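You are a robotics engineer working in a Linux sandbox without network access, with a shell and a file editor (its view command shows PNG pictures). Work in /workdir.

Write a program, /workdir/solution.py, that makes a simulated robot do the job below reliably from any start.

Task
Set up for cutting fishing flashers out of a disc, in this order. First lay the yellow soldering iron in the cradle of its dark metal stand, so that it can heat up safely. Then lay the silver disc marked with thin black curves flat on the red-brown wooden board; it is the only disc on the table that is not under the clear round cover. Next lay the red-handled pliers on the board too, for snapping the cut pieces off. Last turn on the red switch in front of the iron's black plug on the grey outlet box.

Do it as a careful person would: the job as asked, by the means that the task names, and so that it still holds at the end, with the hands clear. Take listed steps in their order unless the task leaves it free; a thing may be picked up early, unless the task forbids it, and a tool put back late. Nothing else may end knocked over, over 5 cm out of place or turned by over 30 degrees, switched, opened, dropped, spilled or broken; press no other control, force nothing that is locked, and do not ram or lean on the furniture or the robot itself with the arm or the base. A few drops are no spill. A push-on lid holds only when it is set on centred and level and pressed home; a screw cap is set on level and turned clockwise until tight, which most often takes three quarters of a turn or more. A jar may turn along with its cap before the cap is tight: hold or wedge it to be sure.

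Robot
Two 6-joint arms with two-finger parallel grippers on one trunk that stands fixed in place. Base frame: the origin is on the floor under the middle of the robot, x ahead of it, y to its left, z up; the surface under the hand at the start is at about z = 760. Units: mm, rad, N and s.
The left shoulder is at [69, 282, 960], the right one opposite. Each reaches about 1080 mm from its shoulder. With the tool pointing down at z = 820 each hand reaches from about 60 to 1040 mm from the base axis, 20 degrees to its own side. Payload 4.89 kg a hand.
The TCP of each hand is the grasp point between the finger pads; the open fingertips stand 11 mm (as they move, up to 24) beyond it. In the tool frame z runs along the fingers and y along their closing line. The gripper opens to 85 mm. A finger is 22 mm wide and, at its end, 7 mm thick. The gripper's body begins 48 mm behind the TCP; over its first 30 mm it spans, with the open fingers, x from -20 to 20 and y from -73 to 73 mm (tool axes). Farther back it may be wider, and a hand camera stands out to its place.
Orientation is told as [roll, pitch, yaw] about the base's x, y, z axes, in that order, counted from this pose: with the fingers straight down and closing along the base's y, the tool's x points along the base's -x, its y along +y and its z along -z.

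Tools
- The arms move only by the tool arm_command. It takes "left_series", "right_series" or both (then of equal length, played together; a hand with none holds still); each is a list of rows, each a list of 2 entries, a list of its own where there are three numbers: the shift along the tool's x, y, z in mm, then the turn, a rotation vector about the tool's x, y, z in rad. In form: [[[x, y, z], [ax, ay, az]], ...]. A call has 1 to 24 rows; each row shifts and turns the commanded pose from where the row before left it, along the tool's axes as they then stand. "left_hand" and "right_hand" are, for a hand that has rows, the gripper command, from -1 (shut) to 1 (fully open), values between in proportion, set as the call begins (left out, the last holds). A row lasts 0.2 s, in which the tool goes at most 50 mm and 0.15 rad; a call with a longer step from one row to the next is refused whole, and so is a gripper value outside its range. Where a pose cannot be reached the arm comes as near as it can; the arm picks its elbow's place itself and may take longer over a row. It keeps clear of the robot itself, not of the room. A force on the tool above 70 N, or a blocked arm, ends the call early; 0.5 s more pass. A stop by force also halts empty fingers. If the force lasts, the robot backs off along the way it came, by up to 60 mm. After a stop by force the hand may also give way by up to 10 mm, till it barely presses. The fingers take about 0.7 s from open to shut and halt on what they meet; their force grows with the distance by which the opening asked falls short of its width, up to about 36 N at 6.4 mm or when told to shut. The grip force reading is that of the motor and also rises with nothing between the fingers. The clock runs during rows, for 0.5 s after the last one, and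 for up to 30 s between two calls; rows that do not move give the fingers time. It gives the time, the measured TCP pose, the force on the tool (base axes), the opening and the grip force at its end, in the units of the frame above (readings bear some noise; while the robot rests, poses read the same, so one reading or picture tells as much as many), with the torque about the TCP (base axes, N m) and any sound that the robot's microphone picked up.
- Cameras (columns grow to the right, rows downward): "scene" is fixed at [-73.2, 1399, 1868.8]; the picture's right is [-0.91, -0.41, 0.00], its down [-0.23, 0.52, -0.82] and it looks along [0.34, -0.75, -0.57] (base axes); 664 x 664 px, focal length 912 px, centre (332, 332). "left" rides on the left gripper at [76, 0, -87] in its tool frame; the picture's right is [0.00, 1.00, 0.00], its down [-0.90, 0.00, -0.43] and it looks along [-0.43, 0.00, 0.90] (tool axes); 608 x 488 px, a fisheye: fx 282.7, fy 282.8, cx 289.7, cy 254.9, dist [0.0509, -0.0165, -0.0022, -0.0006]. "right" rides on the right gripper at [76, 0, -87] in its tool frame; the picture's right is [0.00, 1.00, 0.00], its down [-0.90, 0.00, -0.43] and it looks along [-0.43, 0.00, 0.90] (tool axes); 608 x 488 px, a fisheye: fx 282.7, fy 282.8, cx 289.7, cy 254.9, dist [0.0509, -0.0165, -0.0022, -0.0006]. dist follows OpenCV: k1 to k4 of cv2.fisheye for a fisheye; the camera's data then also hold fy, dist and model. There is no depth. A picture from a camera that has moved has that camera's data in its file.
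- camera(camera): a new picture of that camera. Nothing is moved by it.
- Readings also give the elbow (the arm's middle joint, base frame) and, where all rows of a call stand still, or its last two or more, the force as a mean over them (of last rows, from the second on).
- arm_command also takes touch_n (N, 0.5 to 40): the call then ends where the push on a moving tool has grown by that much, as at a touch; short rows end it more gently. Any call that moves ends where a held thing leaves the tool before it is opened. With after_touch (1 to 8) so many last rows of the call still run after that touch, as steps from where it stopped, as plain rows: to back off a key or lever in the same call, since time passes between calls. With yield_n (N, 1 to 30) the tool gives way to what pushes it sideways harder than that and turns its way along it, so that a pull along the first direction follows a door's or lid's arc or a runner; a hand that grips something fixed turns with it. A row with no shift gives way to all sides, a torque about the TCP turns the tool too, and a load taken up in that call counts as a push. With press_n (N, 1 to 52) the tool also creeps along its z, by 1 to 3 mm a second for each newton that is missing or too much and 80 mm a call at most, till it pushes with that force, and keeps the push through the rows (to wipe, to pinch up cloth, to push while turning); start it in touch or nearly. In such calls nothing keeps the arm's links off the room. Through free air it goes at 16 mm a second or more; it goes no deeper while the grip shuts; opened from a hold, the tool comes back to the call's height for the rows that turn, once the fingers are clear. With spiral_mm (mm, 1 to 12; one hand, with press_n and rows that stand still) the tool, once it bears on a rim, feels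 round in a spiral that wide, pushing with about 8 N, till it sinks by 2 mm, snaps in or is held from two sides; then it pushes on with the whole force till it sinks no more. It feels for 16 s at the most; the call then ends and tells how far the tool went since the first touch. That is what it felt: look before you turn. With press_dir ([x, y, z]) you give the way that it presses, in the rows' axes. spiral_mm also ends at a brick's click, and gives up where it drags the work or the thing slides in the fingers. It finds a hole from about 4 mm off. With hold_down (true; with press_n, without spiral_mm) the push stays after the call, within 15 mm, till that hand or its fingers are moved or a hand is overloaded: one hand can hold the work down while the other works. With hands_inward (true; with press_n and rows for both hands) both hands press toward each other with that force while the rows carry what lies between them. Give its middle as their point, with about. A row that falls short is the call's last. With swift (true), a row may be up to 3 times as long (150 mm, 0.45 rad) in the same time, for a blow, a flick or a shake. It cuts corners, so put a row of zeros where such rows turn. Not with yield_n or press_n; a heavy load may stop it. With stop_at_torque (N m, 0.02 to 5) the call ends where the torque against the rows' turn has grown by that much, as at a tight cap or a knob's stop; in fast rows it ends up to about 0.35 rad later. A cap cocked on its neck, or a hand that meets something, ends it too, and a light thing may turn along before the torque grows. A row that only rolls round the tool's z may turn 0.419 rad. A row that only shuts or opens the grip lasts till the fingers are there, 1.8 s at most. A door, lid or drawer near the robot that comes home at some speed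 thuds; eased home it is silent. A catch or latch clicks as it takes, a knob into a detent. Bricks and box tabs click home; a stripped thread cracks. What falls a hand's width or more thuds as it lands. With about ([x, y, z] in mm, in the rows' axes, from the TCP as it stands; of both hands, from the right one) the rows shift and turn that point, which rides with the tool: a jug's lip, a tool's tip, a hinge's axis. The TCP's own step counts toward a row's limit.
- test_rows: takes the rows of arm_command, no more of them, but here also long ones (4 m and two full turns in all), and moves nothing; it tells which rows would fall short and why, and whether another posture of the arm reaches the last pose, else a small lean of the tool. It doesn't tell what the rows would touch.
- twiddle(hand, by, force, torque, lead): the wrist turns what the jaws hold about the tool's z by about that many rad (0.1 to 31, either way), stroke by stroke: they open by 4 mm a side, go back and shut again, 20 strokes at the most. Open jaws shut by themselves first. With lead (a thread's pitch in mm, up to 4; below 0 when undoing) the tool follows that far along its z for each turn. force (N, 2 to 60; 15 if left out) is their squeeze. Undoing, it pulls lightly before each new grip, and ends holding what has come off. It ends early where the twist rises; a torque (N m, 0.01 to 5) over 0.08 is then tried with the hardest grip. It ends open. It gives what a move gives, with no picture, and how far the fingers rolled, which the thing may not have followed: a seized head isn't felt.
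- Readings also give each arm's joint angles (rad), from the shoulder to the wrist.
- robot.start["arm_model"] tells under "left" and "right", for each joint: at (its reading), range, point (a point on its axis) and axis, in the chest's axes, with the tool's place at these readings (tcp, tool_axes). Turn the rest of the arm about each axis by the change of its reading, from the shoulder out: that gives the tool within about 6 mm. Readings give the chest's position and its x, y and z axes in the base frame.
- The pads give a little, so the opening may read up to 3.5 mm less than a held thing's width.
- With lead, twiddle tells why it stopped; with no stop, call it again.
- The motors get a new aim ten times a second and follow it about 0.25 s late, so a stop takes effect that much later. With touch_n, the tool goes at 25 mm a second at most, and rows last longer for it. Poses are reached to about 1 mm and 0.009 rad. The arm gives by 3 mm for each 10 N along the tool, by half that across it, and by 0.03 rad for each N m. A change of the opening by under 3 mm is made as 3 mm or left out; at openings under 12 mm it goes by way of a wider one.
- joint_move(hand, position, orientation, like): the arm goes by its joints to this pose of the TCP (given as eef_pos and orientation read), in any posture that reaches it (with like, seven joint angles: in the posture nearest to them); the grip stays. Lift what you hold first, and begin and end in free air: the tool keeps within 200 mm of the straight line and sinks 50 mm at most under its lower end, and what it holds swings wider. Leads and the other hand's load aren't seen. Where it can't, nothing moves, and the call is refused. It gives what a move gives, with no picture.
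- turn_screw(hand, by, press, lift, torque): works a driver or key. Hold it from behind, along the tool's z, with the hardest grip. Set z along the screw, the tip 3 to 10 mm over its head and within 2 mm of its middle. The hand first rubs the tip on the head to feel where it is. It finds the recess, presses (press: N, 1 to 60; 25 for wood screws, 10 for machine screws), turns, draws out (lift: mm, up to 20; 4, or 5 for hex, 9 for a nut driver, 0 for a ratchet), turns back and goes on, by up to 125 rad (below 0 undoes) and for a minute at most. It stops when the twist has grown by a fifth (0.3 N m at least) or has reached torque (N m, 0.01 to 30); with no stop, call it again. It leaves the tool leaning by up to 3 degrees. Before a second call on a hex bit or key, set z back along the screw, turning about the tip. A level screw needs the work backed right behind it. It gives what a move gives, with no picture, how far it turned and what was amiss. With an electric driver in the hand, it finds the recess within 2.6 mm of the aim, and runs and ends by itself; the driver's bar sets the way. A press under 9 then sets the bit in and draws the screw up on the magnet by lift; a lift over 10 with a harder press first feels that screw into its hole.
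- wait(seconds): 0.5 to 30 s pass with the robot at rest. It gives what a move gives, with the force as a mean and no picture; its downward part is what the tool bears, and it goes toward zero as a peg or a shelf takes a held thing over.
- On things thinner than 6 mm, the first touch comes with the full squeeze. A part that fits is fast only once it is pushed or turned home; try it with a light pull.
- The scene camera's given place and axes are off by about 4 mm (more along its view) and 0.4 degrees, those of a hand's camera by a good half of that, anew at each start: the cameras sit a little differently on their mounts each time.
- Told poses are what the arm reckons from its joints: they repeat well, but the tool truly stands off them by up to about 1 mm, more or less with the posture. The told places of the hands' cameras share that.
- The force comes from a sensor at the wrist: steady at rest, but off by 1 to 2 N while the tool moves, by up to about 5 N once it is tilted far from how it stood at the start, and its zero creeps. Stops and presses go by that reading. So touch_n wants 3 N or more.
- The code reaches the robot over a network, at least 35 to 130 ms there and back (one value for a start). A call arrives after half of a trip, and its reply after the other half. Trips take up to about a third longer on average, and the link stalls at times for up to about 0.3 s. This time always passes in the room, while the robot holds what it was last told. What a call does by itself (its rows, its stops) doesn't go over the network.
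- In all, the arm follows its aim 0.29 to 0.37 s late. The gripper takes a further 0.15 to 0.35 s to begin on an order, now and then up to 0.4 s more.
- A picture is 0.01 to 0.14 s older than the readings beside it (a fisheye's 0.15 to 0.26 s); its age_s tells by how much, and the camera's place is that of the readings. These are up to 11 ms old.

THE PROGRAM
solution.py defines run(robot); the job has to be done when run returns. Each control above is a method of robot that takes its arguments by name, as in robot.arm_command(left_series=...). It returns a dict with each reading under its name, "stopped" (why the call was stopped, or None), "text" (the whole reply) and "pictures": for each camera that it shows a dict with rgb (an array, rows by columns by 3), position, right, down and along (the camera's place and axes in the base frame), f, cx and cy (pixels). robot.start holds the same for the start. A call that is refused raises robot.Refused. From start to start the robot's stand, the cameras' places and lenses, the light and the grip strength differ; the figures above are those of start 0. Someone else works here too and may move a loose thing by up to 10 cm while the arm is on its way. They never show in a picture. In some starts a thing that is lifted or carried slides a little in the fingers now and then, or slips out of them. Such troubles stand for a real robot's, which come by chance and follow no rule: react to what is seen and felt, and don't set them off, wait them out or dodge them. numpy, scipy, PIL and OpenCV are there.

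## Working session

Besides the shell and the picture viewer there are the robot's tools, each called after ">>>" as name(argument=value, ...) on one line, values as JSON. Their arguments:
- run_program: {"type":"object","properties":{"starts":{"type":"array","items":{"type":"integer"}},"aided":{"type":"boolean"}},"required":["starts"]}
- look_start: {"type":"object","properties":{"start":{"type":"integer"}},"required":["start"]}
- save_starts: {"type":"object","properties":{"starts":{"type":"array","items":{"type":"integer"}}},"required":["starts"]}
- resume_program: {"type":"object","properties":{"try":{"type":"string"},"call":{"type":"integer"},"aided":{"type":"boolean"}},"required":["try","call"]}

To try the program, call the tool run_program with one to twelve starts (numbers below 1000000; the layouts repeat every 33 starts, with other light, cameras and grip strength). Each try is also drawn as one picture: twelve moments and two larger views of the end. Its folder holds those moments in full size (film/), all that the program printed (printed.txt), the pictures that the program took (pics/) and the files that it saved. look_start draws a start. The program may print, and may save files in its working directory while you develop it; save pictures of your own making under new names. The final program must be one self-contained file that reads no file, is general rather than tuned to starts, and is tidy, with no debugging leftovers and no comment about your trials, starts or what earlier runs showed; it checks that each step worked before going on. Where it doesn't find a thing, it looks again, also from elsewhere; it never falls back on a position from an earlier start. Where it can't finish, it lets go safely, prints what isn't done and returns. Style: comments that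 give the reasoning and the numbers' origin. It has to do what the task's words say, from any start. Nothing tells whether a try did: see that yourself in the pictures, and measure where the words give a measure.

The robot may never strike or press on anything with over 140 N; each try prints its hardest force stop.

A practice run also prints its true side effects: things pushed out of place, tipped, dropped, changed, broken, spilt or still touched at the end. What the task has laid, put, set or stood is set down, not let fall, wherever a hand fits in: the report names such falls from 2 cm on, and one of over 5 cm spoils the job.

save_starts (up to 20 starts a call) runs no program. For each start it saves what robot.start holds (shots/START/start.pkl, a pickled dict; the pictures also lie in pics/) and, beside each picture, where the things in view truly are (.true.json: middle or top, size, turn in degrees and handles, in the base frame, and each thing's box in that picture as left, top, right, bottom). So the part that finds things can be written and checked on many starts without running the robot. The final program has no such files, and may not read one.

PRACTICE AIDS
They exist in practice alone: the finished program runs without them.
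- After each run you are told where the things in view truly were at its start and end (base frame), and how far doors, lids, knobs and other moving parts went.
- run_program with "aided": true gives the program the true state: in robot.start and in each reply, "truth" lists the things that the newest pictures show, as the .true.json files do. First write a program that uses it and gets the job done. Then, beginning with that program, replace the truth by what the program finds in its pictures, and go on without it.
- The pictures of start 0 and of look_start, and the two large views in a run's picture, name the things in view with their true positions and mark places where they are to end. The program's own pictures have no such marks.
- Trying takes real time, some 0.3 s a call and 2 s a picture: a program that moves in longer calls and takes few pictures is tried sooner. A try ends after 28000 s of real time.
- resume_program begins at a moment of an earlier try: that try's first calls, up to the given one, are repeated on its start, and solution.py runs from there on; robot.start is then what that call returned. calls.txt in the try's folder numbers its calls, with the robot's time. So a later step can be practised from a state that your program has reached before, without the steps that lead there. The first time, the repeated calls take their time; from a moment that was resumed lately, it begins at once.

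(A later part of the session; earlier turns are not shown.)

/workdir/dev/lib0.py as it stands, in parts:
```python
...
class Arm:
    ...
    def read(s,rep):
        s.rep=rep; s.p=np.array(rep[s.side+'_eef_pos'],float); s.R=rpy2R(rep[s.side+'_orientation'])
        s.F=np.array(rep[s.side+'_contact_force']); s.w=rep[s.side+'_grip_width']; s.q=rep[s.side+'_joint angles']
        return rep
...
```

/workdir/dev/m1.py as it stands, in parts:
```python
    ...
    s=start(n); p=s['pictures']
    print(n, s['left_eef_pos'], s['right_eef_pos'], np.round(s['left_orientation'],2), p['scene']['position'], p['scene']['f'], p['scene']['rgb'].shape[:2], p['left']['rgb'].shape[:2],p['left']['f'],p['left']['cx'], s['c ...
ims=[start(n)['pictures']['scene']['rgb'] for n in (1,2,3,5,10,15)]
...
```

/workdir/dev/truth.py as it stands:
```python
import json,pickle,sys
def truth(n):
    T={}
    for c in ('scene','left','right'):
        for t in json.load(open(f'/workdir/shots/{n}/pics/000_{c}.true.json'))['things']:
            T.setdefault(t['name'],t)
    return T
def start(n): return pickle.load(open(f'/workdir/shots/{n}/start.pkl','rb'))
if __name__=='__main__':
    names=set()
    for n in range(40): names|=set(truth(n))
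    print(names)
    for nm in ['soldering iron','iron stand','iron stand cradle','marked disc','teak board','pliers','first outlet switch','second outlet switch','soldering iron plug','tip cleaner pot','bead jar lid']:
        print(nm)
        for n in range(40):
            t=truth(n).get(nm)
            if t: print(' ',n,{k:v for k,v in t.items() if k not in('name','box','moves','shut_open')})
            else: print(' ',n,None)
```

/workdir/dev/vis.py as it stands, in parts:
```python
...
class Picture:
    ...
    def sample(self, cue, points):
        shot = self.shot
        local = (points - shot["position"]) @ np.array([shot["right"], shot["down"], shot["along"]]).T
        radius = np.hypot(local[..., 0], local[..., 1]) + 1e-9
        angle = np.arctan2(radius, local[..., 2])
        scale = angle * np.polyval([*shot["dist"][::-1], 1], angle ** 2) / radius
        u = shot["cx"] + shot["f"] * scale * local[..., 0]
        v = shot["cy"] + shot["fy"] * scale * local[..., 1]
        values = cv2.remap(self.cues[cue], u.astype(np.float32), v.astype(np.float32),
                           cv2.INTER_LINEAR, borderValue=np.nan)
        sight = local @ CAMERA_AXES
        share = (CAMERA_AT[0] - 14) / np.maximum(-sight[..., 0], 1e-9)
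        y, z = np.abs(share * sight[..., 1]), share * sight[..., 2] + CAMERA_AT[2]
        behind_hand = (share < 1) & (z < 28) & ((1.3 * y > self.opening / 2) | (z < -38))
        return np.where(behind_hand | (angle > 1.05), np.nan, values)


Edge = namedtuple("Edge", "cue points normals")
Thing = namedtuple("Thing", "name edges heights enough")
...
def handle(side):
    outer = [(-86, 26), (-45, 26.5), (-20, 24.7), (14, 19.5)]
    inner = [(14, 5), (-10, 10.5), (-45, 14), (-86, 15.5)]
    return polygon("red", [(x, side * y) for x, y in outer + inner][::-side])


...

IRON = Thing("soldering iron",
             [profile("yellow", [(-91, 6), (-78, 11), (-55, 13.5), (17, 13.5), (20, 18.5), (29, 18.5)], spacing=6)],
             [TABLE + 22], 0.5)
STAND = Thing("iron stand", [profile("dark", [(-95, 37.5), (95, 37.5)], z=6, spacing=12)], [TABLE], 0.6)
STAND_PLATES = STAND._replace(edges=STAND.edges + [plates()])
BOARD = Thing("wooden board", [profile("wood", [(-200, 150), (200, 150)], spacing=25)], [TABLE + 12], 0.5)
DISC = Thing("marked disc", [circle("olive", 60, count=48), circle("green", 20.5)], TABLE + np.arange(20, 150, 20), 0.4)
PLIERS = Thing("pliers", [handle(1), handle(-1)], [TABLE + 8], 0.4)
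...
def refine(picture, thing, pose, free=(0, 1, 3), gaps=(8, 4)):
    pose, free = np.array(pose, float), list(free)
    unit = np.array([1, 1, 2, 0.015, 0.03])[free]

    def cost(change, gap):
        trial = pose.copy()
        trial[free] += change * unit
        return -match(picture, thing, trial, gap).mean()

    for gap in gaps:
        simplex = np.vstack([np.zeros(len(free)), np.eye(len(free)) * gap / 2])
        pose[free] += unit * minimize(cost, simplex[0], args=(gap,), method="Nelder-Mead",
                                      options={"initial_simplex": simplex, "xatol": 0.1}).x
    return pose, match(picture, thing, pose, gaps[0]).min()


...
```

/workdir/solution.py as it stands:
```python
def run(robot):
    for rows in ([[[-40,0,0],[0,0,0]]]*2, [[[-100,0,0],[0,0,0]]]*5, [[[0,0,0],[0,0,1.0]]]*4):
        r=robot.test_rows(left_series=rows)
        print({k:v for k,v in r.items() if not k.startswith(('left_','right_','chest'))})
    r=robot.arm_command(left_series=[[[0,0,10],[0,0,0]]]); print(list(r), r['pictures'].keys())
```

```bash
cd /workdir && for n in 3 8 11; do echo start $n; grep -E "iron2|iron3|iron5|disc4|disc5|disc6|pl2|pl3|pl4|pl5" runs/008_start$n/printed.txt; done; for n in 6 11; do grep -B1 -A2 "left the tool" runs/008_start$n/printed.txt | cut -c1-200; done
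cat > dev/ik.py <<'E'
import sys; sys.path.insert(0,'/workdir/dev')
import numpy as np
from truth import start
from scipy.spatial.transform import Rotation as Rot
S=start(0); DOWN=np.diag([-1.,1,-1])
class K:
    def __init__(s,side):
        m=S['arm_model'][side]; s.at=np.array(m['at']); s.P=np.array(m['point'])+[0,0,960]; s.A=np.array(m['axis']); s.t=np.array(m['tcp'])+[0,0,960]; s.R=np.array(m['tool_axes']).T; s.rng=np.array(m['range'])
        s.q=s.at.copy(); s.pose=np.r_[s.t,0,0,0]
    def fk(s,q):
        R=np.eye(3); t=np.zeros(3); ps=[];ax=[]
        for p,a,d in zip(s.P,s.A,q-s.at):
            ps.append(R@p+t); ax.append(R@a); r=Rot.from_rotvec(a*d).as_matrix(); t=t+R@(p-r@p); R=R@r
        return R@s.t+t,R@s.R,np.array(ps),np.array(ax)
    def go(s,pose,n=12):
        pose=np.array(pose,float); worst=0; qs=[]
        for k in range(1,n+1):
            g=s.pose+(pose-s.pose)*k/n; Rg=Rot.from_euler('xyz',g[3:]).as_matrix()@DOWN
            for _ in range(25):
                p,R,ps,ax=s.fk(s.q); e=np.r_[g[:3]-p,200*Rot.from_matrix(Rg@R.T).as_rotvec()]
                if np.linalg.norm(e)<.1: break
                J=np.vstack([np.cross(ax,p-ps).T,200*ax.T]); s.q=np.clip(s.q+np.clip(J.T@np.linalg.solve(J@J.T+25*np.eye(6),e),-.3,.3),*s.rng.T)
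            worst=max(worst,np.linalg.norm(e)); qs.append(s.q.copy())
        s.pose=pose; s.ps=ps; s.qs=np.array(qs)
        return worst
E
cat > /tmp/c.py <<'E'
import sys; sys.path.insert(0,'dev')
from ik import *; from data import OFF
np.set_printoptions(suppress=True,precision=2,linewidth=200)
rad=np.radians
def rep(k,pose):
    w=k.go(pose); return ('%4.2f/%4.2f/%5.2f'%(k.qs[:,3].min(),k.q[5],k.q[6]))+('!%3d'%w if w>1 else '    ')
def view(c,pitch,yaw=0):
    R=Rot.from_euler('xyz',[0,pitch,yaw]).as_matrix()@DOWN; return np.r_[np.array(c)-R@[76,0,-87],0,pitch,yaw]
print('elbow min / q5 / q6')
for n in range(10):
    o=np.array([*OFF[n],0,0,0,0.]); L=K('left'); s=''
    for p in [view([620,250,1200],-.2),view([520,250,1200],.2),o+view([712-30,103,1010],0),o+[712,95,860,0,0,rad(-90)],o+[500,-24,880,0,0,rad(-90)],o+view([410,270,1060],0),o+[470,374,1000,0,0,rad(-30)],o+[470,374,950,rad(-90),0,rad(-30)],o+[441,324,847,rad(-90),0,rad(-30)],o+[690,450,890,rad(-54),0,rad(-10)]]: s+=rep(L,p)+' '
    print(n,s)
for n in range(10):
    o=np.array([*OFF[n],0,0,0,0.]); L=K('right'); s=''
    for p in [view([620,-300,1200],-.2),o+[623,-383,860,0,-.26,rad(108)],o+[650,235,880,0,-.26,rad(45)],o+[650,235,793,0,-.26,rad(45)],o+view([751+10,-247,1010],-.2),o+[751,-247,860,0,-.35,0]]: s+=rep(L,p)+' '
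    print(n,s)
E
python3 /tmp/c.py
```

```text
start 3
  iron2 15.2 [714. 103. 782.] -89.0 7 inhand [33. 54. 65.] 0.0
  iron3 18.0 [714. 103. 782.] -89.0 7 inhand [149. 265.  70.] 0.0
  iron5 25.5 [714. 103. 782.] -89.0 7 inhand [174. 317. 147.] 51.2
  disc4 41.4 [432. 364. 761.] -95.0 0 inhand [ -36.  102. -125.] 0.0
  disc5 45.6 [432. 364. 761.] -95.0 0 inhand [145.   2. 177.] 0.0
  disc6 47.0 [432. 364. 761.] -95.0 0 inhand [145. -17. 163.] 0.0
  pl2 70.2 [ 624. -393.  768.] -72.0 1 inhand [13.  7. 13.] 52.9
  pl3 72.0 [ 625. -393.  857.] -72.0 1 inhand [13.  6. 14.] 52.9
  pl4 77.2 [642. 224. 854.] -74.0 5 inhand [ 7.  7. 16.] 51.7
  pl5 83.8 [643. 226. 780.] -74.0 1 inhand [ 7.  6. 85.] 85.2
start 8
  iron2 15.3 [711. 103. 842.] -90.0 7 inhand [ 8. -1.  6.] 26.5
  iron3 18.1 [500. -13. 846.] -90.0 9 inhand [ 8. -0.  7.] 26.5
  iron5 24.6 [500. -12. 801.] -90.0 4 inhand [ 10.   1. 142.] 51.2
  disc4 39.6 [410. 270. 869.] -90.0 0 inhand [ 0. -1. 62.] 1.2
  disc5 43.2 [655. 395. 833.] -85.0 36 inhand [-0.  0. 62.] 1.2
  disc6 44.6 [655. 395. 811.] -85.0 36 inhand [ 0. -0. 63.] 1.2
  pl2 66.7 [ 625. -392.  768.] -71.0 1 inhand [11.  6. 14.] 52.8
  pl3 68.4 [ 624. -392.  858.] -71.0 1 inhand [12.  6. 13.] 52.8
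  pl4 73.4 [644. 216. 856.] -71.0 1 inhand [12.  7. 14.] 52.8
  pl5 79.8 [645. 216. 780.] -71.0 1 inhand [ 10.   7. 106.] 85.2
start 11
  iron2 17.2 [712. 103. 842.] -90.0 7 inhand [8. 0. 6.] 26.3
  iron3 20.2 [500. -12. 845.] -90.0 9 inhand [8. 0. 7.] 26.3
  iron5 27.0 [500. -12. 801.] -90.0 3 inhand [  9.   1. 141.] 51.2
  disc4 43.1 [411. 270. 870.] -90.0 0 inhand [ 1. -0. 62.] 1.1
  disc5 46.8 [655. 395. 834.] -85.0 36 inhand [ 1.  0. 62.] 1.1
  disc6 48.3 [655. 395. 811.] -84.0 36 inhand [ 1.  0. 62.] 1.1
  pl2 72.2 [ 625. -393.  768.] -72.0 1 inhand [13.  7. 13.] 52.9
  pl5 75.6 [ 623. -388.  768.] -72.0 1 inhand [  9.   8. 234.] 85.1
  pl2 68.9 [ 623. -393.  768.] -72.0 1 inhand [11.  7. 13.] 52.5
70.6 None right go [ 626.4 -429.5  871. ] -> [ 626.7 -430.5  870.6] ang 0.004 F [-0.4  0.2 -0.9] w 40.0 q [-0.3, 0.4, 0.0, 1.9, 2.2, 1.6, -2.1] stopped in row 5 (right hand): the held thing left the t
LOST pliers
  pl5 72.8 [ 616. -380.  768.] -70.0 1 inhand [ -5.  10. 243.] 85.1
  pl2 72.2 [ 625. -393.  768.] -72.0 1 inhand [13.  7. 13.] 52.9
74.0 None right go [ 576.4 -379.5  871. ] -> [ 577.6 -378.6  861.5] ang 0.008 F [-0.1  0.4 -0.3] w 0.0 q [-0.2, 0.3, 0.0, 2.1, 2.3, 1.6, -2.0] stopped in row 5 (right hand): the held thing left the to
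LOST pliers
  pl5 75.6 [ 623. -388.  768.] -72.0 1 inhand [  9.   8. 234.] 85.1
elbow min / q5 / q6
0 1.33/1.58/ 0.06     1.33/1.56/ 0.06     1.15/1.57/ 0.25     1.17/1.57/-1.29     1.41/1.57/-1.00     1.76/1.57/ 0.04     2.08/1.57/-0.74     1.68/1.07/-1.57     1.69/1.01/-1.57     1.39/0.90/-0.95     
1 1.33/1.58/ 0.06     1.33/1.56/ 0.06     1.33/1.57/ 0.27     1.35/1.57/-1.27     1.57/1.57/-0.95     1.87/1.57/ 0.04     2.18/1.57/-0.77     1.83/1.12/-1.57     1.85/1.06/-1.57     1.56/0.92/-0.99     
2 1.33/1.58/ 0.06     1.33/1.56/ 0.06     0.66/1.57/ 0.35     0.69/1.57/-1.19     1.01/1.57/-0.92     1.40/1.57/ 0.23     1.86/1.57/-0.50     1.58/0.86/-1.57     1.59/0.79/-1.57     1.33/0.80/-0.79     
3 1.33/1.58/ 0.06     1.33/1.56/ 0.06     0.47/1.57/ 0.28     0.51/1.57/-1.27     0.92/1.57/-1.01     1.40/1.57/ 0.12     1.79/1.57/-0.60     1.37/0.91/-1.57     1.39/0.85/-1.57     1.07/0.82/-0.83     
4 1.33/1.58/ 0.06     1.33/1.56/ 0.06     0.81/1.57/ 0.29     0.84/1.57/-1.25     1.14/1.57/-0.98     1.53/1.57/ 0.14     1.92/1.57/-0.61     1.55/0.95/-1.57     1.57/0.88/-1.57     1.27/0.84/-0.86     
5 1.33/1.58/ 0.06     1.33/1.56/ 0.06     1.30/1.57/ 0.12     1.32/1.57/-1.43     1.56/1.57/-1.15     1.95/1.57/-0.20     2.11/1.57/-0.98     1.55/1.21/-1.57     1.57/1.17/-1.57     1.22/0.98/-1.06     
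6 1.33/1.58/ 0.06     1.33/1.56/ 0.06     1.05/1.57/ 0.31     1.07/1.57/-1.23     1.32/1.57/-0.93     1.65/1.57/ 0.15     2.03/1.57/-0.62     1.72/0.98/-1.57     1.73/0.92/-1.57     1.46/0.86/-0.89     
7 1.33/1.58/ 0.06     1.33/1.56/ 0.06     1.02/1.57/ 0.17     1.05/1.57/-1.38     1.32/1.57/-1.11     1.74/1.57/-0.07     1.99/1.57/-0.83     1.45/1.09/-1.57     1.47/1.05/-1.57     1.12/0.91/-0.98     
8 1.33/1.58/ 0.06     1.33/1.56/ 0.06     1.23/1.57/ 0.18     1.25/1.57/-1.36     1.49/1.57/-1.07     1.86/1.57/-0.08     2.11/1.57/-0.87     1.62/1.14/-1.57     1.64/1.10/-1.57     1.31/0.94/-1.01     
9 1.33/1.58/ 0.06     1.33/1.56/ 0.06     0.93/1.57/ 0.24     0.95/1.57/-1.31     1.24/1.57/-1.04     1.64/1.57/ 0.03     1.96/1.57/-0.72     1.51/1.02/-1.57     1.53/0.97/-1.57     1.21/0.88/-0.92     
0 1.36/1.57/-0.02     1.45/1.35/-2.17     0.97/1.54/-0.10     0.98/1.54/-0.10     1.10/1.58/ 0.05     1.22/1.59/ 0.06     
1 1.36/1.57/-0.02     1.46/1.36/-2.20     1.13/1.55/-0.07     1.13/1.55/-0.07     1.25/1.58/ 0.05     1.41/1.59/ 0.06     
2 1.36/1.57/-0.02     1.44/1.38/-2.30     1.14/1.51/-0.24     1.14/1.51/-0.24     1.00/1.56/-0.08     1.07/1.54/-0.09     
3 1.36/1.57/-0.02     1.43/1.36/-2.20     0.76/1.51/-0.22     0.77/1.51/-0.22     0.68/1.57/-0.01     0.77/1.57/-0.01     
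4 1.36/1.57/-0.02     1.44/1.36/-2.23     0.97/1.52/-0.19     0.98/1.52/-0.19     0.97/1.57/-0.01     1.04/1.57/-0.02     
5 1.36/1.57/-0.02     1.44/1.33/-1.99     0.41/1.57/-0.02     0.42/1.57/-0.02     0.67/1.61/ 0.18     1.09/1.65/ 0.21     
6 1.36/1.57/-0.02     1.45/1.37/-2.26     1.15/1.53/-0.15     1.15/1.53/-0.15     1.20/1.57/-0.01     1.26/1.56/-0.02     
7 1.36/1.57/-0.02     1.43/1.34/-2.07     0.48/1.55/-0.10     0.49/1.55/-0.10     0.69/1.59/ 0.11     0.93/1.62/ 0.12     
8 1.36/1.57/-0.02     1.45/1.34/-2.08     0.75/1.55/-0.06     0.75/1.55/-0.06     0.91/1.59/ 0.12     1.16/1.62/ 0.13     
9 1.36/1.57/-0.02     1.44/1.35/-2.15     0.77/1.53/-0.14     0.78/1.53/-0.14     0.92/1.58/ 0.05     0.99/1.59/ 0.06     
```

```bash
cd /workdir
cat > dev/main.py <<'E'
"""Set up the bench: iron into its stand, disc and pliers onto the board, then the iron's switch on.

Things are found by matching their outlines in the hand cameras' pictures. Each step is looked
at or felt afterwards and is repeated from a fresh look if it did not work.

A *pose* is that of a TCP: [x, y, z, roll, pitch, yaw].
A *place* is that of a thing: [x, y, z, yaw, tilt], its own x axis pointing to its front end.
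Units are mm, rad and N.
"""
from collections import namedtuple

import cv2
import numpy as np
from scipy.optimize import minimize
from scipy.spatial.transform import Rotation

# From the robot's description.
TABLE = 760.0
TOOL_DOWN = np.diag([-1.0, 1.0, -1.0])  # the tool's axes at roll = pitch = yaw = 0
CAMERA_AT = np.array([76.0, 0.0, -87.0])  # tool frame
CAMERA_AXES = np.array([[0, 1, 0], [-0.90, 0, -0.43], [-0.43, 0, 0.90]])  # right, down, along
FULL_OPENING = 85.0

UP = np.array([0.0, 0.0, 1.0])
CLEAR = TABLE + 170  # a TCP this high passes over the tallest thing in the work area, the plug's cord
ATTEMPTS = 5


class Setback(Exception):
    """This attempt at a step cannot go on; a new one may work."""


# ---------------------------------------------------------------- geometry

def heading(yaw):
    return np.array([np.cos(yaw), np.sin(yaw), 0.0])


def wrap(angle):
    return (angle + np.pi) % (2 * np.pi) - np.pi


def tool_axes(angles):
    return Rotation.from_euler("xyz", angles).as_matrix() @ TOOL_DOWN


def pose_for(point, angles, tool_point=(0, 0, 0)):
    """The pose with these angles that brings a point of the tool frame to `point`."""
    return np.r_[point - tool_axes(angles) @ tool_point, angles[0], angles[1], wrap(angles[2])]


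def shifted(pose, shift):
    return np.r_[pose[:3] + shift, pose[3:]]


def turned(vectors, place):
    """Vectors of a thing's own frame in the base's axes."""
    return vectors @ Rotation.from_euler("yz", [-place[4], place[3]]).as_matrix().T


def seen_from(place, point):
    """How far a point lies ahead of a place and to its left."""
    offset = np.r_[point[:2] - place[:2], 0]
    return np.array([offset @ heading(place[3]), offset @ heading(place[3] + np.pi / 2)])


# ---------------------------------------------------------------- pictures

def ramp(value, zero, one):
    return np.clip((value - zero) / (one - zero), 0, 1)


class Picture:
    """A hand camera's picture as maps of colour cues, which can be read at points in the room."""

    def __init__(self, shot, opening):
        self.shot, self.opening = shot, opening
        rgb = cv2.GaussianBlur(shot["rgb"].astype(np.float32), (0, 0), 0.8) + 4  # no zeros in ratios
        # Table, floor and walls are near grey, so their median gives the camera's colour cast.
        top, low = rgb.max(axis=2), rgb.min(axis=2)
        greyish = (low > 0.65 * top) & (low > 55) & (top < 220)
        grey = np.median(rgb[greyish], axis=0) if greyish.any() else np.ones(3, np.float32)
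        balanced = rgb * (grey.mean() / grey)
        r, g, b = cv2.split(balanced)
        # Red plastic and the board are equally red (0.55 on this scale); they differ in their
        # share of orange, 0.05 against 0.25.
        reddish = ramp(1 - np.maximum(g, b) / r, 0.15, 0.40)
        orange = ramp((g - b) / np.maximum(r - b, 1), 0.10, 0.20)
        soft = cv2.GaussianBlur(balanced, (0, 0), 1.2)
        # Each cue is scaled to step by about 1 across the outline that it is meant for.
        self.cues = {
            "red": reddish * (1 - orange),
            "wood": reddish * orange,
            # Not a ratio: in sunlight the iron is almost white, with blue just 40 levels lower.
            "yellow": ramp(rgb[..., :2].min(axis=2) - rgb[..., 2], 20, 45) * ramp(g / r, 0.65, 0.78),
            "green": ramp(1 - np.maximum(r, b) / g, 0.08, 0.25),
            "dark": -np.log(g) / 0.4,
            "black": -np.log(g) / 1.2,
            # The disc mirrors the ceiling: as bright as the table, but 5 % less blue.
            "olive": np.log(soft[..., 1] / soft[..., 2]) / 0.04,
        }

    def sample(self, cue, points):
        """The cue at a 2-D array of points; NaN where the camera cannot see them."""
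        shot = self.shot
        local = (points - shot["position"]) @ np.array([shot["right"], shot["down"], shot["along"]]).T
        radius = np.hypot(local[..., 0], local[..., 1]) + 1e-9
        angle = np.arctan2(radius, local[..., 2])
        scale = angle * np.polyval([*shot["dist"][::-1], 1], angle ** 2) / radius  # OpenCV's fisheye
        u = shot["cx"] + shot["f"] * scale * local[..., 0]
        v = shot["cy"] + shot["fy"] * scale * local[..., 1]
        values = cv2.remap(self.cues[cue], u.astype(np.float32), v.astype(np.float32),
                           cv2.INTER_LINEAR, borderValue=np.nan)
        # Where the line of sight passes the fingers' near side (tool x = 11, plus a margin), it
        # is free beyond their tips (z = 24) or through the gap between them, short of the palm.
        sight = local @ CAMERA_AXES
        share = (CAMERA_AT[0] - 14) / np.maximum(-sight[..., 0], 1e-9)
        y, z = np.abs(share * sight[..., 1]), share * sight[..., 2] + CAMERA_AT[2]
        behind_hand = (share < 1) & (z < 28) & ((1.3 * y > self.opening / 2) | (z < -38))
        return np.where(behind_hand | (angle > 1.05), np.nan, values)  # the image circle ends at 1.1


# ---------------------------------------------------------------- what the things look like

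# An outline: points on it, and normals that point to the side with less of the cue.
Edge = namedtuple("Edge", "cue points normals")
# heights: where its outline may lie; turn: after which it looks the same again (0 if round);
# enough: the least score that counts as seen.
Thing = namedtuple("Thing", "name edges heights turn enough")


def polygon(cue, corners, z=0.0, spacing=8.0):
    """The outline through anticlockwise corners."""
    corners = np.array(corners, float)
    points, normals = [], []
    for a, b in zip(corners, np.roll(corners, -1, axis=0)):
        length = np.linalg.norm(b - a)
        count = max(1, round(length / spacing))
        points += [[*(a + (b - a) * (k + 0.5) / count), z] for k in range(count)]
        normals += [[(b - a)[1] / length, (a - b)[0] / length, 0]] * count
    return Edge(cue, np.array(points), np.array(normals))


def profile(cue, half, **options):
    """A symmetric outline, from pairs of x and half width."""
    return polygon(cue, [(x, -y) for x, y in half] + half[::-1], **options)


def circle(cue, radius, x=0.0, z=0.0, count=24, outward=1):
    normals = np.array([heading(2 * np.pi * k / count) for k in range(count)])
    return Edge(cue, radius * normals + [x, 0, z], outward * normals)


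def pliers_handle(side):
    corners = [(-86, 26), (-45, 26.5), (-20, 24.7), (14, 19.5), (14, 5), (-10, 10.5), (-45, 14), (-86, 15.5)]
    return polygon("red", [(x, side * y) for x, y in corners][::-side])


def stand_plates():
    """The bright, 5 mm thick top edges of the stand's low rear V and high front V."""
    half = [(-60, 12, 31), (-60, 22, 39), (-60, 30, 42), (47, 13, 48), (47, 22, 54), (47, 30, 54)]
    tops = [(x, side * y, z) for side in (-1, 1) for x, y, z in half]
    normals = np.array([[1.0, 0, 0], [-1.0, 0, 0]]).repeat(len(tops), axis=0)
    return Edge("dark", np.tile(tops, (2, 1)) - 2.5 * normals, normals)


# All sizes are measured on the things themselves, from each thing's middle.
BOARD_HALF = np.array([200.0, 150.0])
BOARD_TOP = TABLE + 12
DISC_RADIUS = 60.0
CRADLE_HEIGHT = 41.0  # of the iron's axis above the table when it lies in the stand

IRON = Thing("soldering iron",
             [profile("yellow", [(-91, 6), (-78, 11), (-55, 13.5), (17, 13.5), (20, 18.5), (29, 18.5)], spacing=6)],
             [TABLE + 22], 2 * np.pi, 0.5)
IRON_COLLAR = Thing("iron's collar", [profile("yellow", [(19, 18.5), (29, 18.5)], spacing=3)], [], 2 * np.pi, 0.3)
STAND = Thing("iron stand", [profile("dark", [(-95, 37.5), (95, 37.5)], z=6, spacing=12)], [TABLE], np.pi, 0.55)
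STAND_PLATES = STAND._replace(edges=[stand_plates()])
BOARD = Thing("wooden board", [profile("wood", [(-200, 150), (200, 150)], spacing=25)], [BOARD_TOP], np.pi, 0.5)
# The loose disc lies on a jar, whose green lid shows through its clear hub; that tells it from
# the discs under the cover. Its height follows from its apparent size.
DISC = Thing("marked disc", [circle("olive", DISC_RADIUS, count=48), circle("green", 20.5)],
             TABLE + np.arange(20, 150, 20), 0, 0.3)
JAR_LID = Thing("jar under the disc", [profile("green", [(0, 26.5), (14, 26.5)], spacing=4)], [], 0, 0.35)
DISC_ON_BOARD = Thing("marked disc on the board", [circle("wood", DISC_RADIUS, count=48, outward=-1)],
                      [BOARD_TOP + 1], 0, 0.55)
PLIERS = Thing("pliers", [pliers_handle(1), pliers_handle(-1)], [TABLE + 8], 2 * np.pi, 0.45)
# Only the wanted rocker has a black plug behind it.
SWITCH = Thing("switch in front of the black plug",
               [profile("red", [(-14, 8), (14, 8)], spacing=5), circle("black", 20, x=75, z=28)],
               [TABLE + 46], 2 * np.pi, 0.45)


# ---------------------------------------------------------------- matching outlines

def agreement(steps):
    """The mean step of a cue across an outline. Up to 40 % may be hidden without loss."""
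    seen = np.isfinite(steps).sum(axis=0)
    return np.nansum(np.clip(steps, -1, 1), axis=0) / np.maximum(seen, 0.6 * len(steps))


def match(picture, thing, place, gap):
    """A score for each edge, from samples up to `gap` to either side of it; 1 is perfect."""
    offsets = gap / 3 * np.array([-1, -2, -3, 1, 2, 3])[:, None, None]
    scores = []
    for edge in thing.edges:
        values = picture.sample(edge.cue, place[:3] + turned(edge.points + offsets * edge.normals, place))
        scores.append(agreement((values[:3] - values[3:]).ravel()))
    return np.array(scores)


def grain(thing):
    """A thing's radius and the search grid's cell, which grows with it to keep the search quick."""
    radius = max(np.hypot(*edge.points[:, :2].T).max() for edge in thing.edges)
    return radius, max(2.5, radius / 35)


def refine(picture, thing, place, free=None):
    """Moves a place to the best match near it. Gives that place and its worst edge's score."""
    place = np.array(place, float)
    free = free or ([0, 1, 3] if thing.turn else [0, 1, 2])
    unit = np.array([1, 1, 2, 0.015, 0.03])[free]  # changes that shift an outline by about 1 mm
    cell = grain(thing)[1]

    def cost(change, gap):
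        trial = place.copy()
        trial[free] += change * unit
        return -match(picture, thing, trial, gap).mean()

    for gap in (3 * cell, 1.5 * cell):
        simplex = np.vstack([np.zeros(len(free)), np.eye(len(free)) * gap / 2])
        place[free] += unit * minimize(cost, simplex[0], args=(gap,), method="Nelder-Mead",
                                       options={"initial_simplex": simplex, "xatol": 0.1}).x
    return place, match(picture, thing, place, 3 * cell).min()


def search(picture, thing, centre, span):
    """The best place within `span` of `centre`, at any yaw, and its score."""
    radius, cell = grain(thing)
    count, border = int(2 * span / cell), int(radius / cell) + 4
    line = (np.arange(count + 2 * border) - border - count / 2) * cell
    grid = np.stack(np.broadcast_arrays(centre[0] + line[:, None], centre[1] + line, 0.0), axis=-1)

    def edge_scores(edge, values, place):
        sides = []
        for offset in (-2, 2):
            cells = np.rint(turned(edge.points / cell + offset * edge.normals, place)).astype(int) + border
            sides.append(np.array([values[i:i + count, j:j + count] for i, j, _ in cells]))
        return agreement(sides[0] - sides[1])

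    found = []
    for height in thing.heights:
        maps = [picture.sample(edge.cue, grid + (height + edge.points[:, 2].mean()) * UP) for edge in thing.edges]
        for yaw in np.arange(0, thing.turn or 0.1, np.pi / 30):  # half a step moves no point over 2 cells
            place = np.array([0, 0, height, yaw, 0.0])
            scores = np.min([edge_scores(edge, values, place) for edge, values in zip(thing.edges, maps)], axis=0)
            i, j = np.unravel_index(scores.argmax(), scores.shape)
            place[:2] = grid[i + border, j + border, :2]
            found.append((place, scores[i, j]))
    best = sorted(found, key=lambda fit: -fit[1])[:4]
    return max((refine(picture, thing, place) for place, _ in best), key=lambda fit: fit[1])


def follow(picture, thing, place):
    """Where a thing that was at `place` is now, or None. It may have been moved by 100 mm."""
    now, score = refine(picture, thing, place)
    if score < thing.enough + 0.15:  # a displaced outline can still fit in part
        elsewhere, other = search(picture, thing._replace(heights=[place[2]]), place, 130)
        if other > score + 0.05:
            now, score = elsewhere, other
            if thing.turn == np.pi:  # keep the same end in front
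                now[3] = place[3] + wrap(2 * (now[3] - place[3])) / 2
    return now if score >= thing.enough else None


# ---------------------------------------------------------------- an arm

class Arm:
    def __init__(self, robot, side):
        self.robot, self.side = robot, side
        self.sign = 1 if side == "left" else -1
        self.shoulder = np.add(robot.start["chest position"], robot.start["arm_model"][side]["point"][0])
        self.read(robot.start)
        self.aim = self.pose.copy()  # rows count from the commanded pose, not from the measured one
        self.taken_at = None  # the pose at which the thing in the hand was gripped
        self.held_width = 0.0

    def read(self, reply):
        self.pose = np.r_[reply[self.side + "_eef_pos"], reply[self.side + "_orientation"]]
        self.force = np.array(reply[self.side + "_contact_force"])
        self.opening = reply[self.side + "_grip_width"]
        self.clicked = "click" in str(reply.get("heard"))

    @staticmethod
    def rows(start, goal, count):
        """Rows that blend position and angles evenly; the yaw never winds through half a turn."""
        poses = np.linspace(start, goal, count + 1)
        axes = [tool_axes(pose[3:]) for pose in poses]
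        return [[(axes[k].T @ (poses[k + 1] - poses[k])[:3]).tolist(),
                 Rotation.from_matrix(axes[k].T @ axes[k + 1]).as_rotvec().tolist()] for k in range(count)]

    def outward(self, point):
        """The yaw of the line from the shoulder to a point."""
        return np.arctan2(point[1] - self.shoulder[1], point[0] - self.shoulder[0])

    def reaches(self, *poses):
        """Whether the arm can go through these poses, with 10 mm of reach to spare at the last."""
        path = [self.aim, *poses, shifted(poses[-1], 10 * heading(self.outward(poses[-1])))]
        rows = [row for a, b in zip(path, path[1:]) for row in self.rows(a, b, 4)]
        return "every row is in reach" in self.robot.test_rows(**{self.side + "_series": rows})["text"]

    def move(self, goal, step=45.0, opening=None, touch=None):
        """Goes to a pose, `step` mm a row. With `touch` it stops at that push and tells if it did."""
        turn = np.abs(goal[3:] - self.aim[3:]).sum()
        # Turns slow down with the step; 45 mm and 0.14 rad are just under a row's limits.
        count = max(1, int(np.ceil(max(np.linalg.norm((goal - self.aim)[:3]), turn * 45 / 0.14) / step)))
        rows = self.rows(self.aim, goal, count)
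        options = {}
        if opening is not None:
            options[self.side + "_hand"] = 2 * opening / FULL_OPENING - 1
        if touch:
            options["touch_n"] = touch
        else:
            rows.append([[0, 0, 0], [0, 0, 0]])  # the arm and the next picture lag: let them settle
        for first in range(0, len(rows), 24):
            reply = self.robot.arm_command(**{self.side + "_series": rows[first:first + 24]}, **options)
            self.read(reply)
            if reply["stopped"]:
                break
        stopped = reply["stopped"] or ""
        # A pose out of reach raises no stop. The arm also gives 0.3 mm per N, which is no miss.
        missed = np.linalg.norm((self.pose - goal)[:3]) > 6 + 0.3 * np.linalg.norm(self.force)
        self.aim = self.pose.copy() if stopped or missed else goal.copy()
        if self.taken_at is not None and ("left the tool" in stopped or self.opening < 0.5 * self.held_width):
            self.taken_at = None
            raise Setback("it slipped out of the fingers")
        if touch and "as much as was asked" in stopped:
            return True
        if stopped or missed:
            raise Setback(f"the {self.side} arm did not get there ({stopped or 'out of reach'})")
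        return False

    def rise(self, height, **options):
        """Straight up to that height, unless the hand is there already."""
        if self.aim[2] < height - 1:
            self.move(shifted(self.aim, (height - self.aim[2]) * UP), **options)

    def travel(self, goal, opening):
        """Takes the empty hand to a pose: up, across above the things, and down."""
        self.rise(CLEAR)
        self.move(shifted(goal, max(0, CLEAR - goal[2]) * UP), opening=opening)
        if goal[2] < CLEAR:
            self.move(goal)

    def grip(self, opening):
        self.read(self.robot.arm_command(**{self.side + "_series": [[[0, 0, 0], [0, 0, 0]]],
                                            self.side + "_hand": 2 * opening / FULL_OPENING - 1}))

    def take(self, least, most):
        """Shuts the fingers and tells whether they stopped at a width that fits the thing."""
        self.grip(0)
        if least < self.opening < most:
            self.taken_at, self.held_width = self.aim.copy(), self.opening
        return self.taken_at is not None

    def release(self, opening):
        self.taken_at = None
        self.grip(opening)

    def set_down(self, pose, push):
        """Lowers what is held toward a pose until something bears it, and lets go."""
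        # Up to 8 mm beyond the pose: more than the pictures' error and the arm's give.
        if not self.move(shifted(pose, 15 * UP), step=5, touch=push):
            if not self.move(shifted(pose, -8 * UP), step=2, touch=push):
                raise Setback("nothing was felt under it")
        self.release(self.held_width + 20)

    def recover(self):
        """After a setback: puts what is still held back where it came from, and gets clear."""
        if self.taken_at is not None:
            home = self.taken_at
            self.rise(home[2] + 70, step=20)
            self.move(shifted(home, 70 * UP), step=25)
            self.move(shifted(home, -3 * UP), step=3, touch=4)
            self.release(self.held_width + 25)
        fingers = tool_axes(self.aim[3:])[:, 2]
        if fingers[2] > -0.7 and self.aim[2] < CLEAR:  # a level hand may have a finger under the disc
            self.move(shifted(self.aim, -60 * fingers), step=15)
        self.rise(CLEAR, step=25)

    def park(self):
        """In front of its own shoulder, high up and out of the other arm's way."""
        self.travel(np.array([420, 480 * self.sign, TABLE + 290, 0, 0, 0.0]), FULL_OPENING)

    def look(self):
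        return Picture(self.robot.camera(camera=self.side)["pictures"][self.side], self.opening)

    def look_at(self, point, distance=250):
        """A picture from above a point, or from nearer the shoulder where that is out of reach."""
        for lean, yaw in ((0, 0), (0.25, self.outward(point)), (0.5, self.outward(point))):
            eye = point[:3] + distance * (UP - np.tan(lean + 0.08) * heading(yaw))
            pose = pose_for(eye, (0, -lean, yaw), CAMERA_AT)
            if self.reaches(pose):
                self.travel(pose, FULL_OPENING)
                return self.look()
        raise Setback(f"the {self.side} arm cannot get a view of {np.round(point[:2])}")

    def surveys(self):
        """Wide pictures of this arm's half of the table, then of its middle and its outer end."""
        for x, y, pitch in ((620, 270, -0.2), (500, 270, 0.2), (580, 0, 0), (580, 480, 0)):
            eye = np.array([x, y * self.sign, TABLE + 440])
            self.travel(pose_for(eye, (0, pitch, 0), CAMERA_AT), FULL_OPENING)
            yield self.look(), eye

    def locate(self, thing, near=None):
        """Finds a thing and gives its place and the picture from close by that confirmed it."""
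        def guesses():
            if near is not None:
                yield near
            for picture, eye in self.surveys():
                place, score = search(picture, thing, eye, 420)
                if score > 0.6 * thing.enough:
                    yield place

        for guess in guesses():
            for _ in range(2):  # once more if the thing turns out to lie at the side of the view
                picture = self.look_at(guess, 420 if thing is BOARD else 250)
                place, score = search(picture, thing, guess, 130)
                if score < thing.enough:
                    break
                if np.linalg.norm((place - guess)[:2]) < 40:
                    return place, picture
                guess = place
        raise Setback(f"the {thing.name} could not be found")


# ---------------------------------------------------------------- the job

class Bench:
    def __init__(self, robot):
        self.left, self.right = Arm(robot, "left"), Arm(robot, "right")
        self.last_seen = {}  # where each thing was last seen in this run: the first place to look

    def locate(self, arm, thing):
        place, picture = arm.locate(thing, self.last_seen.pop(thing.name, None))
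        self.last_seen[thing.name] = place
        return place, picture

    def on_board(self, point, margin=0.0):
        return np.all(np.abs(seen_from(self.last_seen[BOARD.name], point)) < BOARD_HALF - margin)

    def resting(self, picture, thing, place):
        """The place again, at the height of what the thing lies on."""
        height = thing.heights[0]
        if thing is IRON and np.all(np.abs(seen_from(self.last_seen[STAND.name], place)) < (95, 30)):
            height = TABLE + CRADLE_HEIGHT
        elif self.on_board(place):
            height += BOARD_TOP - TABLE
        return refine(picture, thing, np.r_[place[:2], height, place[3:]])[0]

    def pick(self, arm, thing, grips, opening, widths):
        """Grips a lying thing from above and gives its place.

        `grips` lists the poses that suit a place, the best first. Since the thing may be moved at
        any time, it is looked at from just above and again between the open fingers, and the way
        down ends at the first touch.
        """
        place, blocked = None, 0
        for _ in range(8):
            if place is None:
                place, picture = self.locate(arm, thing)
                place = self.resting(picture, thing, place)
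            options = [pose for pose in grips(place) if arm.reaches(shifted(pose, 70 * UP), pose)]
            if not options:
                raise Setback(f"the {thing.name} lies out of reach")
            goal = options[blocked % len(options)]
            if np.linalg.norm((goal - arm.aim)[:2]) < 25 and abs(goal[5] - arm.aim[5]) < 0.3:
                arm.move(shifted(goal, 70 * UP), opening=opening)
            else:
                arm.travel(shifted(goal, 70 * UP), opening)
            place, stayed = self.still_there(arm, thing, place, (8, 4))
            if not stayed:
                continue
            goal = min(grips(place), key=lambda pose: abs(wrap(pose[5] - goal[5])))
            touched = arm.move(goal, step=5, touch=4)
            if touched:  # closing fingers reach 6 mm farther down
                arm.move(shifted(arm.aim, 6 * UP))
            place, stayed = self.still_there(arm, thing, place, (12, 6))
            if stayed and arm.aim[2] < goal[2] + 14 and arm.take(*widths):
                return place
            blocked += stayed
            arm.grip(opening)
            arm.rise(goal[2] + 70, step=20)
        raise Setback(f"the {thing.name} could not be gripped")

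    def still_there(self, arm, thing, place, tolerance):
        """A new look: the thing's place or None, and whether it is within tolerance of the old one."""
        picture = arm.look()
        now = follow(picture, thing, place)
        if now is None:
            return None, False
        now = self.last_seen[thing.name] = self.resting(picture, thing, now)
        return now, np.all(np.abs(seen_from(place, now)) < tolerance) and abs(wrap(now[3] - place[3])) < 0.12

    # ---- the iron

    def find_stand(self):
        """The stand's place, with the high narrow V that takes the hot shaft in front."""
        place, picture = self.locate(self.left, STAND)
        ends = [place, place + [0, 0, 0, np.pi, 0]]
        return max(ends, key=lambda end: match(picture, STAND_PLATES, end, 4)[0])

    def lay_iron(self):
        arm = self.left
        self.locate(arm, BOARD)
        stand = self.find_stand()

        def grips(place):
            # On the yellow handle, 8 mm behind the middle, so that the fingers later pass between
            # the two Vs. The camera is on the tip's side, clear of the cord.
            return [pose_for(place[:3], (0, 0, place[3] + np.pi), (8, 0, 6))]

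        tilt = self.pick(arm, IRON, grips, opening=55, widths=(21, 32))[4]
        in_hand = np.array([8.0, 0, 6])
        arm.rise(TABLE + 105, step=20)  # the iron passes 30 mm over the Vs

        def over_cradle():
            # 16 mm behind the stand's middle both Vs have 13 mm to spare: the front one bears the
            # shaft and not the nut, the rear one the handle.
            middle = stand[:3] - 16 * heading(stand[3]) + CRADLE_HEIGHT * UP
            return pose_for(middle, (0, 0, stand[3] + np.pi), in_hand)

        for _ in range(4):
            goal = over_cradle()
            arm.move(np.r_[goal[:2], TABLE + 105, goal[3:]], step=25)
            # The stand may have been moved, and the iron may have slid: one picture shows both.
            picture = arm.look()
            stand = follow(picture, STAND, stand)
            if stand is None:
                raise Setback("the stand is no longer in view")
            self.last_seen[STAND.name] = stand
            axes = tool_axes(arm.pose[3:])
            expected = np.r_[arm.pose[:3] + axes @ in_hand, arm.pose[5] + np.pi, tilt]
            iron, score = refine(picture, IRON_COLLAR, expected, free=[0, 1])
            if score > IRON_COLLAR.enough:
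                in_hand = axes.T @ (iron[:3] - arm.pose[:3])
            if np.linalg.norm((over_cradle() - goal)[:2]) < 15:
                break
        goal = over_cradle()
        arm.move(shifted(goal, 35 * UP), step=15)
        arm.set_down(goal, push=5)
        arm.rise(CLEAR, step=25)
        if not self.iron_in_stand(arm):
            raise Setback("the iron does not lie in the cradle")

    def iron_in_stand(self, arm):
        picture = arm.look_at(self.last_seen[STAND.name])
        stand = follow(picture, STAND, self.last_seen[STAND.name])
        if stand is None:
            return False
        iron, score = search(picture, IRON._replace(heights=[TABLE + CRADLE_HEIGHT]), stand, 130)
        if score < IRON.enough:
            return False
        self.last_seen[IRON.name] = iron
        # Seated in both Vs it is centred and parallel; one that is not lies 15 mm aside or more.
        ahead, aside = seen_from(stand, iron)
        return abs(ahead) < 40 and abs(aside) < 8 and abs(np.sin(iron[3] - stand[3])) < 0.1

    # ---- the disc

    def pinch_disc(self):
        """Takes the disc by its faces where it overhangs the jar, with a level hand."""
        arm = self.left
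        disc, _ = self.locate(arm, DISC)
        # The fingers point across the robot's front and 30 degrees back: straight across, the
        # wrist's axes would line up. The TCP ends 2 mm outside the rim, so the pads cover 22 mm of
        # the disc and stop 11 mm short of the lid.
        yaw = -np.pi / 6
        level = (-np.pi / 2, 0, yaw)

        def before(gap, above):
            return pose_for(disc[:3] + above * UP, level, (0, 0, DISC_RADIUS + gap))

        waiting = before(60, 100)
        upright = np.r_[waiting[:2], waiting[2] + 50, 0, 0, yaw]
        if not arm.reaches(upright, waiting, before(60, 0)):
            raise Setback("the disc lies out of reach")
        arm.travel(upright, 36)
        arm.move(waiting)
        # 3 mm high on purpose: lifting the rim a little is harmless, pressing on the jar is not.
        for gap in (60, 2):
            if arm.move(before(gap, 3), step=20 if gap > 2 else 5, touch=None if gap > 2 else 5):
                raise Setback("the hand met something on its way to the disc")
            # From here the disc is a mere line, but the lid under it shows from the side.
            picture = arm.look()
            toward = disc[:2] - picture.shot["position"][:2]
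            lid, score = refine(picture, JAR_LID, np.r_[disc[:2], disc[2] - 1, np.arctan2(*toward[::-1]), -np.pi / 2])
            if score < JAR_LID.enough or np.linalg.norm(lid[:3] - disc[:3]) > 20:
                raise Setback("the disc has been moved")
            if gap > 2:
                disc[2] = (disc[2] + lid[2] + 1) / 2  # the two views err independently
        if not arm.take(0.5, 4):  # it is 1.2 mm thick; empty fingers read 0
            arm.grip(36)
            raise Setback("the fingers missed the disc")
        # Off the jar and away from it before the disc is tilted.
        arm.move(before(2, 25), step=8)
        arm.move(before(95, 30), step=20)

    def board_spot(self, arm, inset):
        """The point `inset` in from the board's corner that is nearest to this arm's shoulder."""
        board = self.last_seen[BOARD.name]
        local = np.sign(seen_from(board, arm.shoulder * [1, 5, 1])) * (BOARD_HALF - inset)
        return board[:3] + turned(np.r_[local, 0], board)

    def lay_disc(self):
        arm = self.left
        self.locate(arm, BOARD)
        self.pinch_disc()
        yaw = -np.pi / 12
        forward = heading(yaw - np.pi / 2)

        def sloped(point, degrees, tool_point):
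            return pose_for(point, (np.radians(degrees - 90), 0, yaw), tool_point)

        # Like a spatula: the far rim goes down first. At 36 degrees the gripper's body clears the
        # board even with the lower fingertip just above it.
        far_rim, finger_corner = (0, 0, 2 * DISC_RADIUS + 2), (0, 21, 23)
        spot = self.board_spot(arm, (125, 125))
        arm.move(sloped(spot + DISC_RADIUS * forward + 30 * UP, 36, far_rim), step=22)
        board = follow(arm.look(), BOARD, self.last_seen[BOARD.name])
        if board is not None:
            self.last_seen[BOARD.name] = board
            spot = self.board_spot(arm, (125, 125))
        arm.move(sloped(spot + DISC_RADIUS * forward + 12 * UP, 36, far_rim), step=12)
        arm.move(sloped(spot + DISC_RADIUS * forward + 2 * UP, 36, far_rim), step=2, touch=4)
        # The near rim now rests on the lower finger, which lowers it and slides out from under it.
        arm.release(26)
        arm.move(sloped(spot - 42 * forward + 3 * UP, 36, finger_corner), step=6)
        arm.move(sloped(spot - 52 * forward + 3 * UP, 50, finger_corner), step=15)
        arm.move(shifted(arm.aim, -30 * forward), step=6)
        arm.rise(CLEAR)
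        self.last_seen[DISC_ON_BOARD.name] = np.r_[spot, 0, 0]
        if not self.disc_on_board(arm):
            raise Setback("the disc does not lie on the board")

    def disc_on_board(self, arm):
        expected = self.last_seen[DISC_ON_BOARD.name]
        disc = follow(arm.look_at(expected), DISC_ON_BOARD, expected)
        if disc is None:
            return False
        self.last_seen[DISC_ON_BOARD.name] = disc
        return self.on_board(disc, DISC_RADIUS) and abs(disc[2] - BOARD_TOP) < 15

    # ---- the pliers

    def lay_pliers(self):
        arm = self.right
        self.left.park()
        lean = 0.3  # pointed outward over the board, this adds the 70 mm of reach that are needed there

        def grips(place):
            # Across both handles, 10 mm behind the middle, where they balance. At 16 mm above their
            # axis the TCP leaves 2.5 mm between the leaning fingertips and the table.
            point = place[:3] - 10 * heading(place[3])
            return [pose_for(point, (0, -lean, place[3] + side), (0, 0, 16 / np.cos(lean))) for side in (np.pi, 0)]

        place = self.pick(arm, PLIERS, grips, opening=76, widths=(42, 60))
        in_hand = tool_axes(arm.aim[3:]).T @ (place[:3] - arm.aim[:3])
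        carry = TABLE + 115  # the pliers pass 30 mm over the stand, the pot and the cord

        def over_board():
            # Along the corner's diagonal and 105 mm in from both edges, the pliers (173 by 53) stay
            # 25 mm inside the board.
            spot = self.board_spot(arm, (105, 105))
            diagonal = self.board_spot(arm, (106, 106)) - spot
            return pose_for(spot + 8 * UP, (0, -lean, np.arctan2(diagonal[1], diagonal[0])), in_hand)

        arm.rise(carry, step=20)
        goal = over_board()
        arm.move(np.r_[goal[:2], carry, goal[3:]], step=30)
        board = follow(arm.look(), BOARD, self.last_seen[BOARD.name])
        if board is not None:
            self.last_seen[BOARD.name] = board
            goal = over_board()
        arm.move(shifted(goal, 35 * UP), step=15)
        self.last_seen[PLIERS.name] = np.r_[goal[:2], BOARD_TOP + 8, goal[5], 0]
        arm.set_down(goal, push=5)
        arm.rise(goal[2] + 70, step=25)
        if not self.pliers_on_board(arm):
            raise Setback("the pliers do not lie on the board")

    def pliers_on_board(self, arm):
        expected = self.last_seen[PLIERS.name]
        pliers, score = search(arm.look_at(expected), PLIERS._replace(heights=[BOARD_TOP + 8]), expected, 130)
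        if score < PLIERS.enough:
            return False
        self.last_seen[PLIERS.name] = pliers
        ends = pliers[:3] + turned(np.array([[87.0, 0, 0], [-86, 26, 0], [-86, -26, 0]]), pliers)
        return all(self.on_board(end) for end in ends)

    # ---- the switch

    def switch_on(self):
        arm = self.right
        rocker, _ = self.locate(arm, SWITCH)
        # The raised end, marked I, is the one toward the plug. Leaning keeps the hand off the plug
        # and makes one edge of the shut fingertips (11 mm aside, 24 mm out) the lowest part.
        spot = rocker[:3] + 9.5 * heading(rocker[3])
        on_rocker = pose_for(spot, (0, -0.35, rocker[3]), (11, 0, 24))
        arm.travel(shifted(on_rocker, 20 * UP), 0)
        arm.move(shifted(on_rocker, -8 * UP), step=1.5, touch=3)
        first, rest = arm.pose[2], arm.force[2]
        while not arm.clicked and arm.force[2] - rest < 48 and arm.aim[2] > first - 25:
            arm.move(shifted(arm.aim, -2 * UP))  # 7 N more each time; a switch takes 40 N at most
        clicked = arm.clicked
        arm.rise(on_rocker[2] + 12, step=10)
        arm.move(shifted(on_rocker, -10 * UP), step=1.5, touch=3)
        second = arm.pose[2]
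        arm.rise(CLEAR, step=25)
        if not clicked and first - second < 2.5:
            raise Setback("the rocker did not go over")


def attempt(bench, step):
    """Tries a step a few times and tells whether it worked."""
    for _ in range(ATTEMPTS):
        try:
            step()
            return True
        except Setback as setback:
            print(f"Setback: {setback}.")
        for arm in (bench.left, bench.right):
            arm.recover()
    return False


def run(robot):
    bench = Bench(robot)
    steps = [("lay the iron in its stand", bench.lay_iron),
             ("lay the disc on the board", bench.lay_disc),
             ("lay the pliers on the board", bench.lay_pliers),
             ("turn on the iron's switch", bench.switch_on)]
    bench.right.park()
    while steps and attempt(bench, steps[0][1]):
        steps.pop(0)
    bench.left.park()
    bench.right.park()
    print("Not done: " + "; ".join(name for name, _ in steps) + "." if steps else "All done.")
E
cat > dev/tail.py <<'E'


# ======== development trace (not part of the final program)
import time as _time
np.set_printoptions(suppress=True, precision=1, linewidth=250)
_log = []
_state = {'clock': 0, 'pic': 0, 'depth': 0}
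def _say(*a):
    _log.append('%6.1f ' % _state['clock'] + ' '.join(str(x) for x in a))
def _pl(p):
    return '[%.1f %.1f %.1f %.1fdeg]' % (p[0], p[1], p[2], np.degrees(wrap(p[3])))
_search, _refine, _move, _read, _look, _grip, _run, _reaches = search, refine, Arm.move, Arm.read, Arm.look, Arm.grip, run, Arm.reaches
def search(picture, thing, centre, span):
    _state['depth'] += 1; r = _search(picture, thing, centre, span); _state['depth'] -= 1
    _say('  search', thing.name, span, _pl(r[0]), 's=%.2f' % r[1]); return r
def refine(picture, thing, place, free=None):
    r = _refine(picture, thing, place, free)
    if not _state['depth']: _say('  refine', thing.name, _pl(place), '->', _pl(r[0]), 's=%.2f' % r[1])
    return r
def _read2(self, reply):
    _read(self, reply); _state['clock'] = reply['clock']; self.rep = reply
def _move2(self, goal, **k):
    try:
        return _move(self, goal, **k)
    except Setback as e:
        _say('SETBACK', e); raise
    finally:
        _say(self.side[0].upper(), 'move', goal[:3], np.degrees(goal[3:]), k, 'err', self.pose[:3] - goal[:3], 'F', self.force, 'w', self.opening, 'el %.2f' % self.rep[self.side + '_joint angles'][3], self.rep.get('heard') or '', (self.rep['stopped'] or '')[:70])
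def _look2(self):
    _state['pic'] += 1; _say(self.side[0].upper(), 'PICTURE', _state['pic'], 'w', self.opening); return _look(self)
def _grip2(self, o):
    _grip(self, o); _say(self.side[0].upper(), 'grip', round(o, 1), '->', self.opening, 'F', self.force, self.rep.get('heard') or '')
def _reaches2(self, *p):
    r = _reaches(self, *p)
    if not r: _say('  unreachable', p[-1])
    return r
Arm.read, Arm.move, Arm.look, Arm.grip, Arm.reaches = _read2, _move2, _look2, _grip2, _reaches2
def run(robot):
    try:
        _run(robot)
    finally:
        open('log.txt', 'w').write('\n'.join(_log) + '\n')
E
cat > dev/build.sh <<'E'
#!/bin/bash
cd /workdir
if [ "$1" = clean ]; then cp dev/main.py solution.py; else cat dev/main.py dev/tail.py > solution.py; fi
python3 -c "import solution" && rm -rf __pycache__ && wc -l solution.py
E
chmod +x dev/build.sh; dev/build.sh
```

```text
790 solution.py
```

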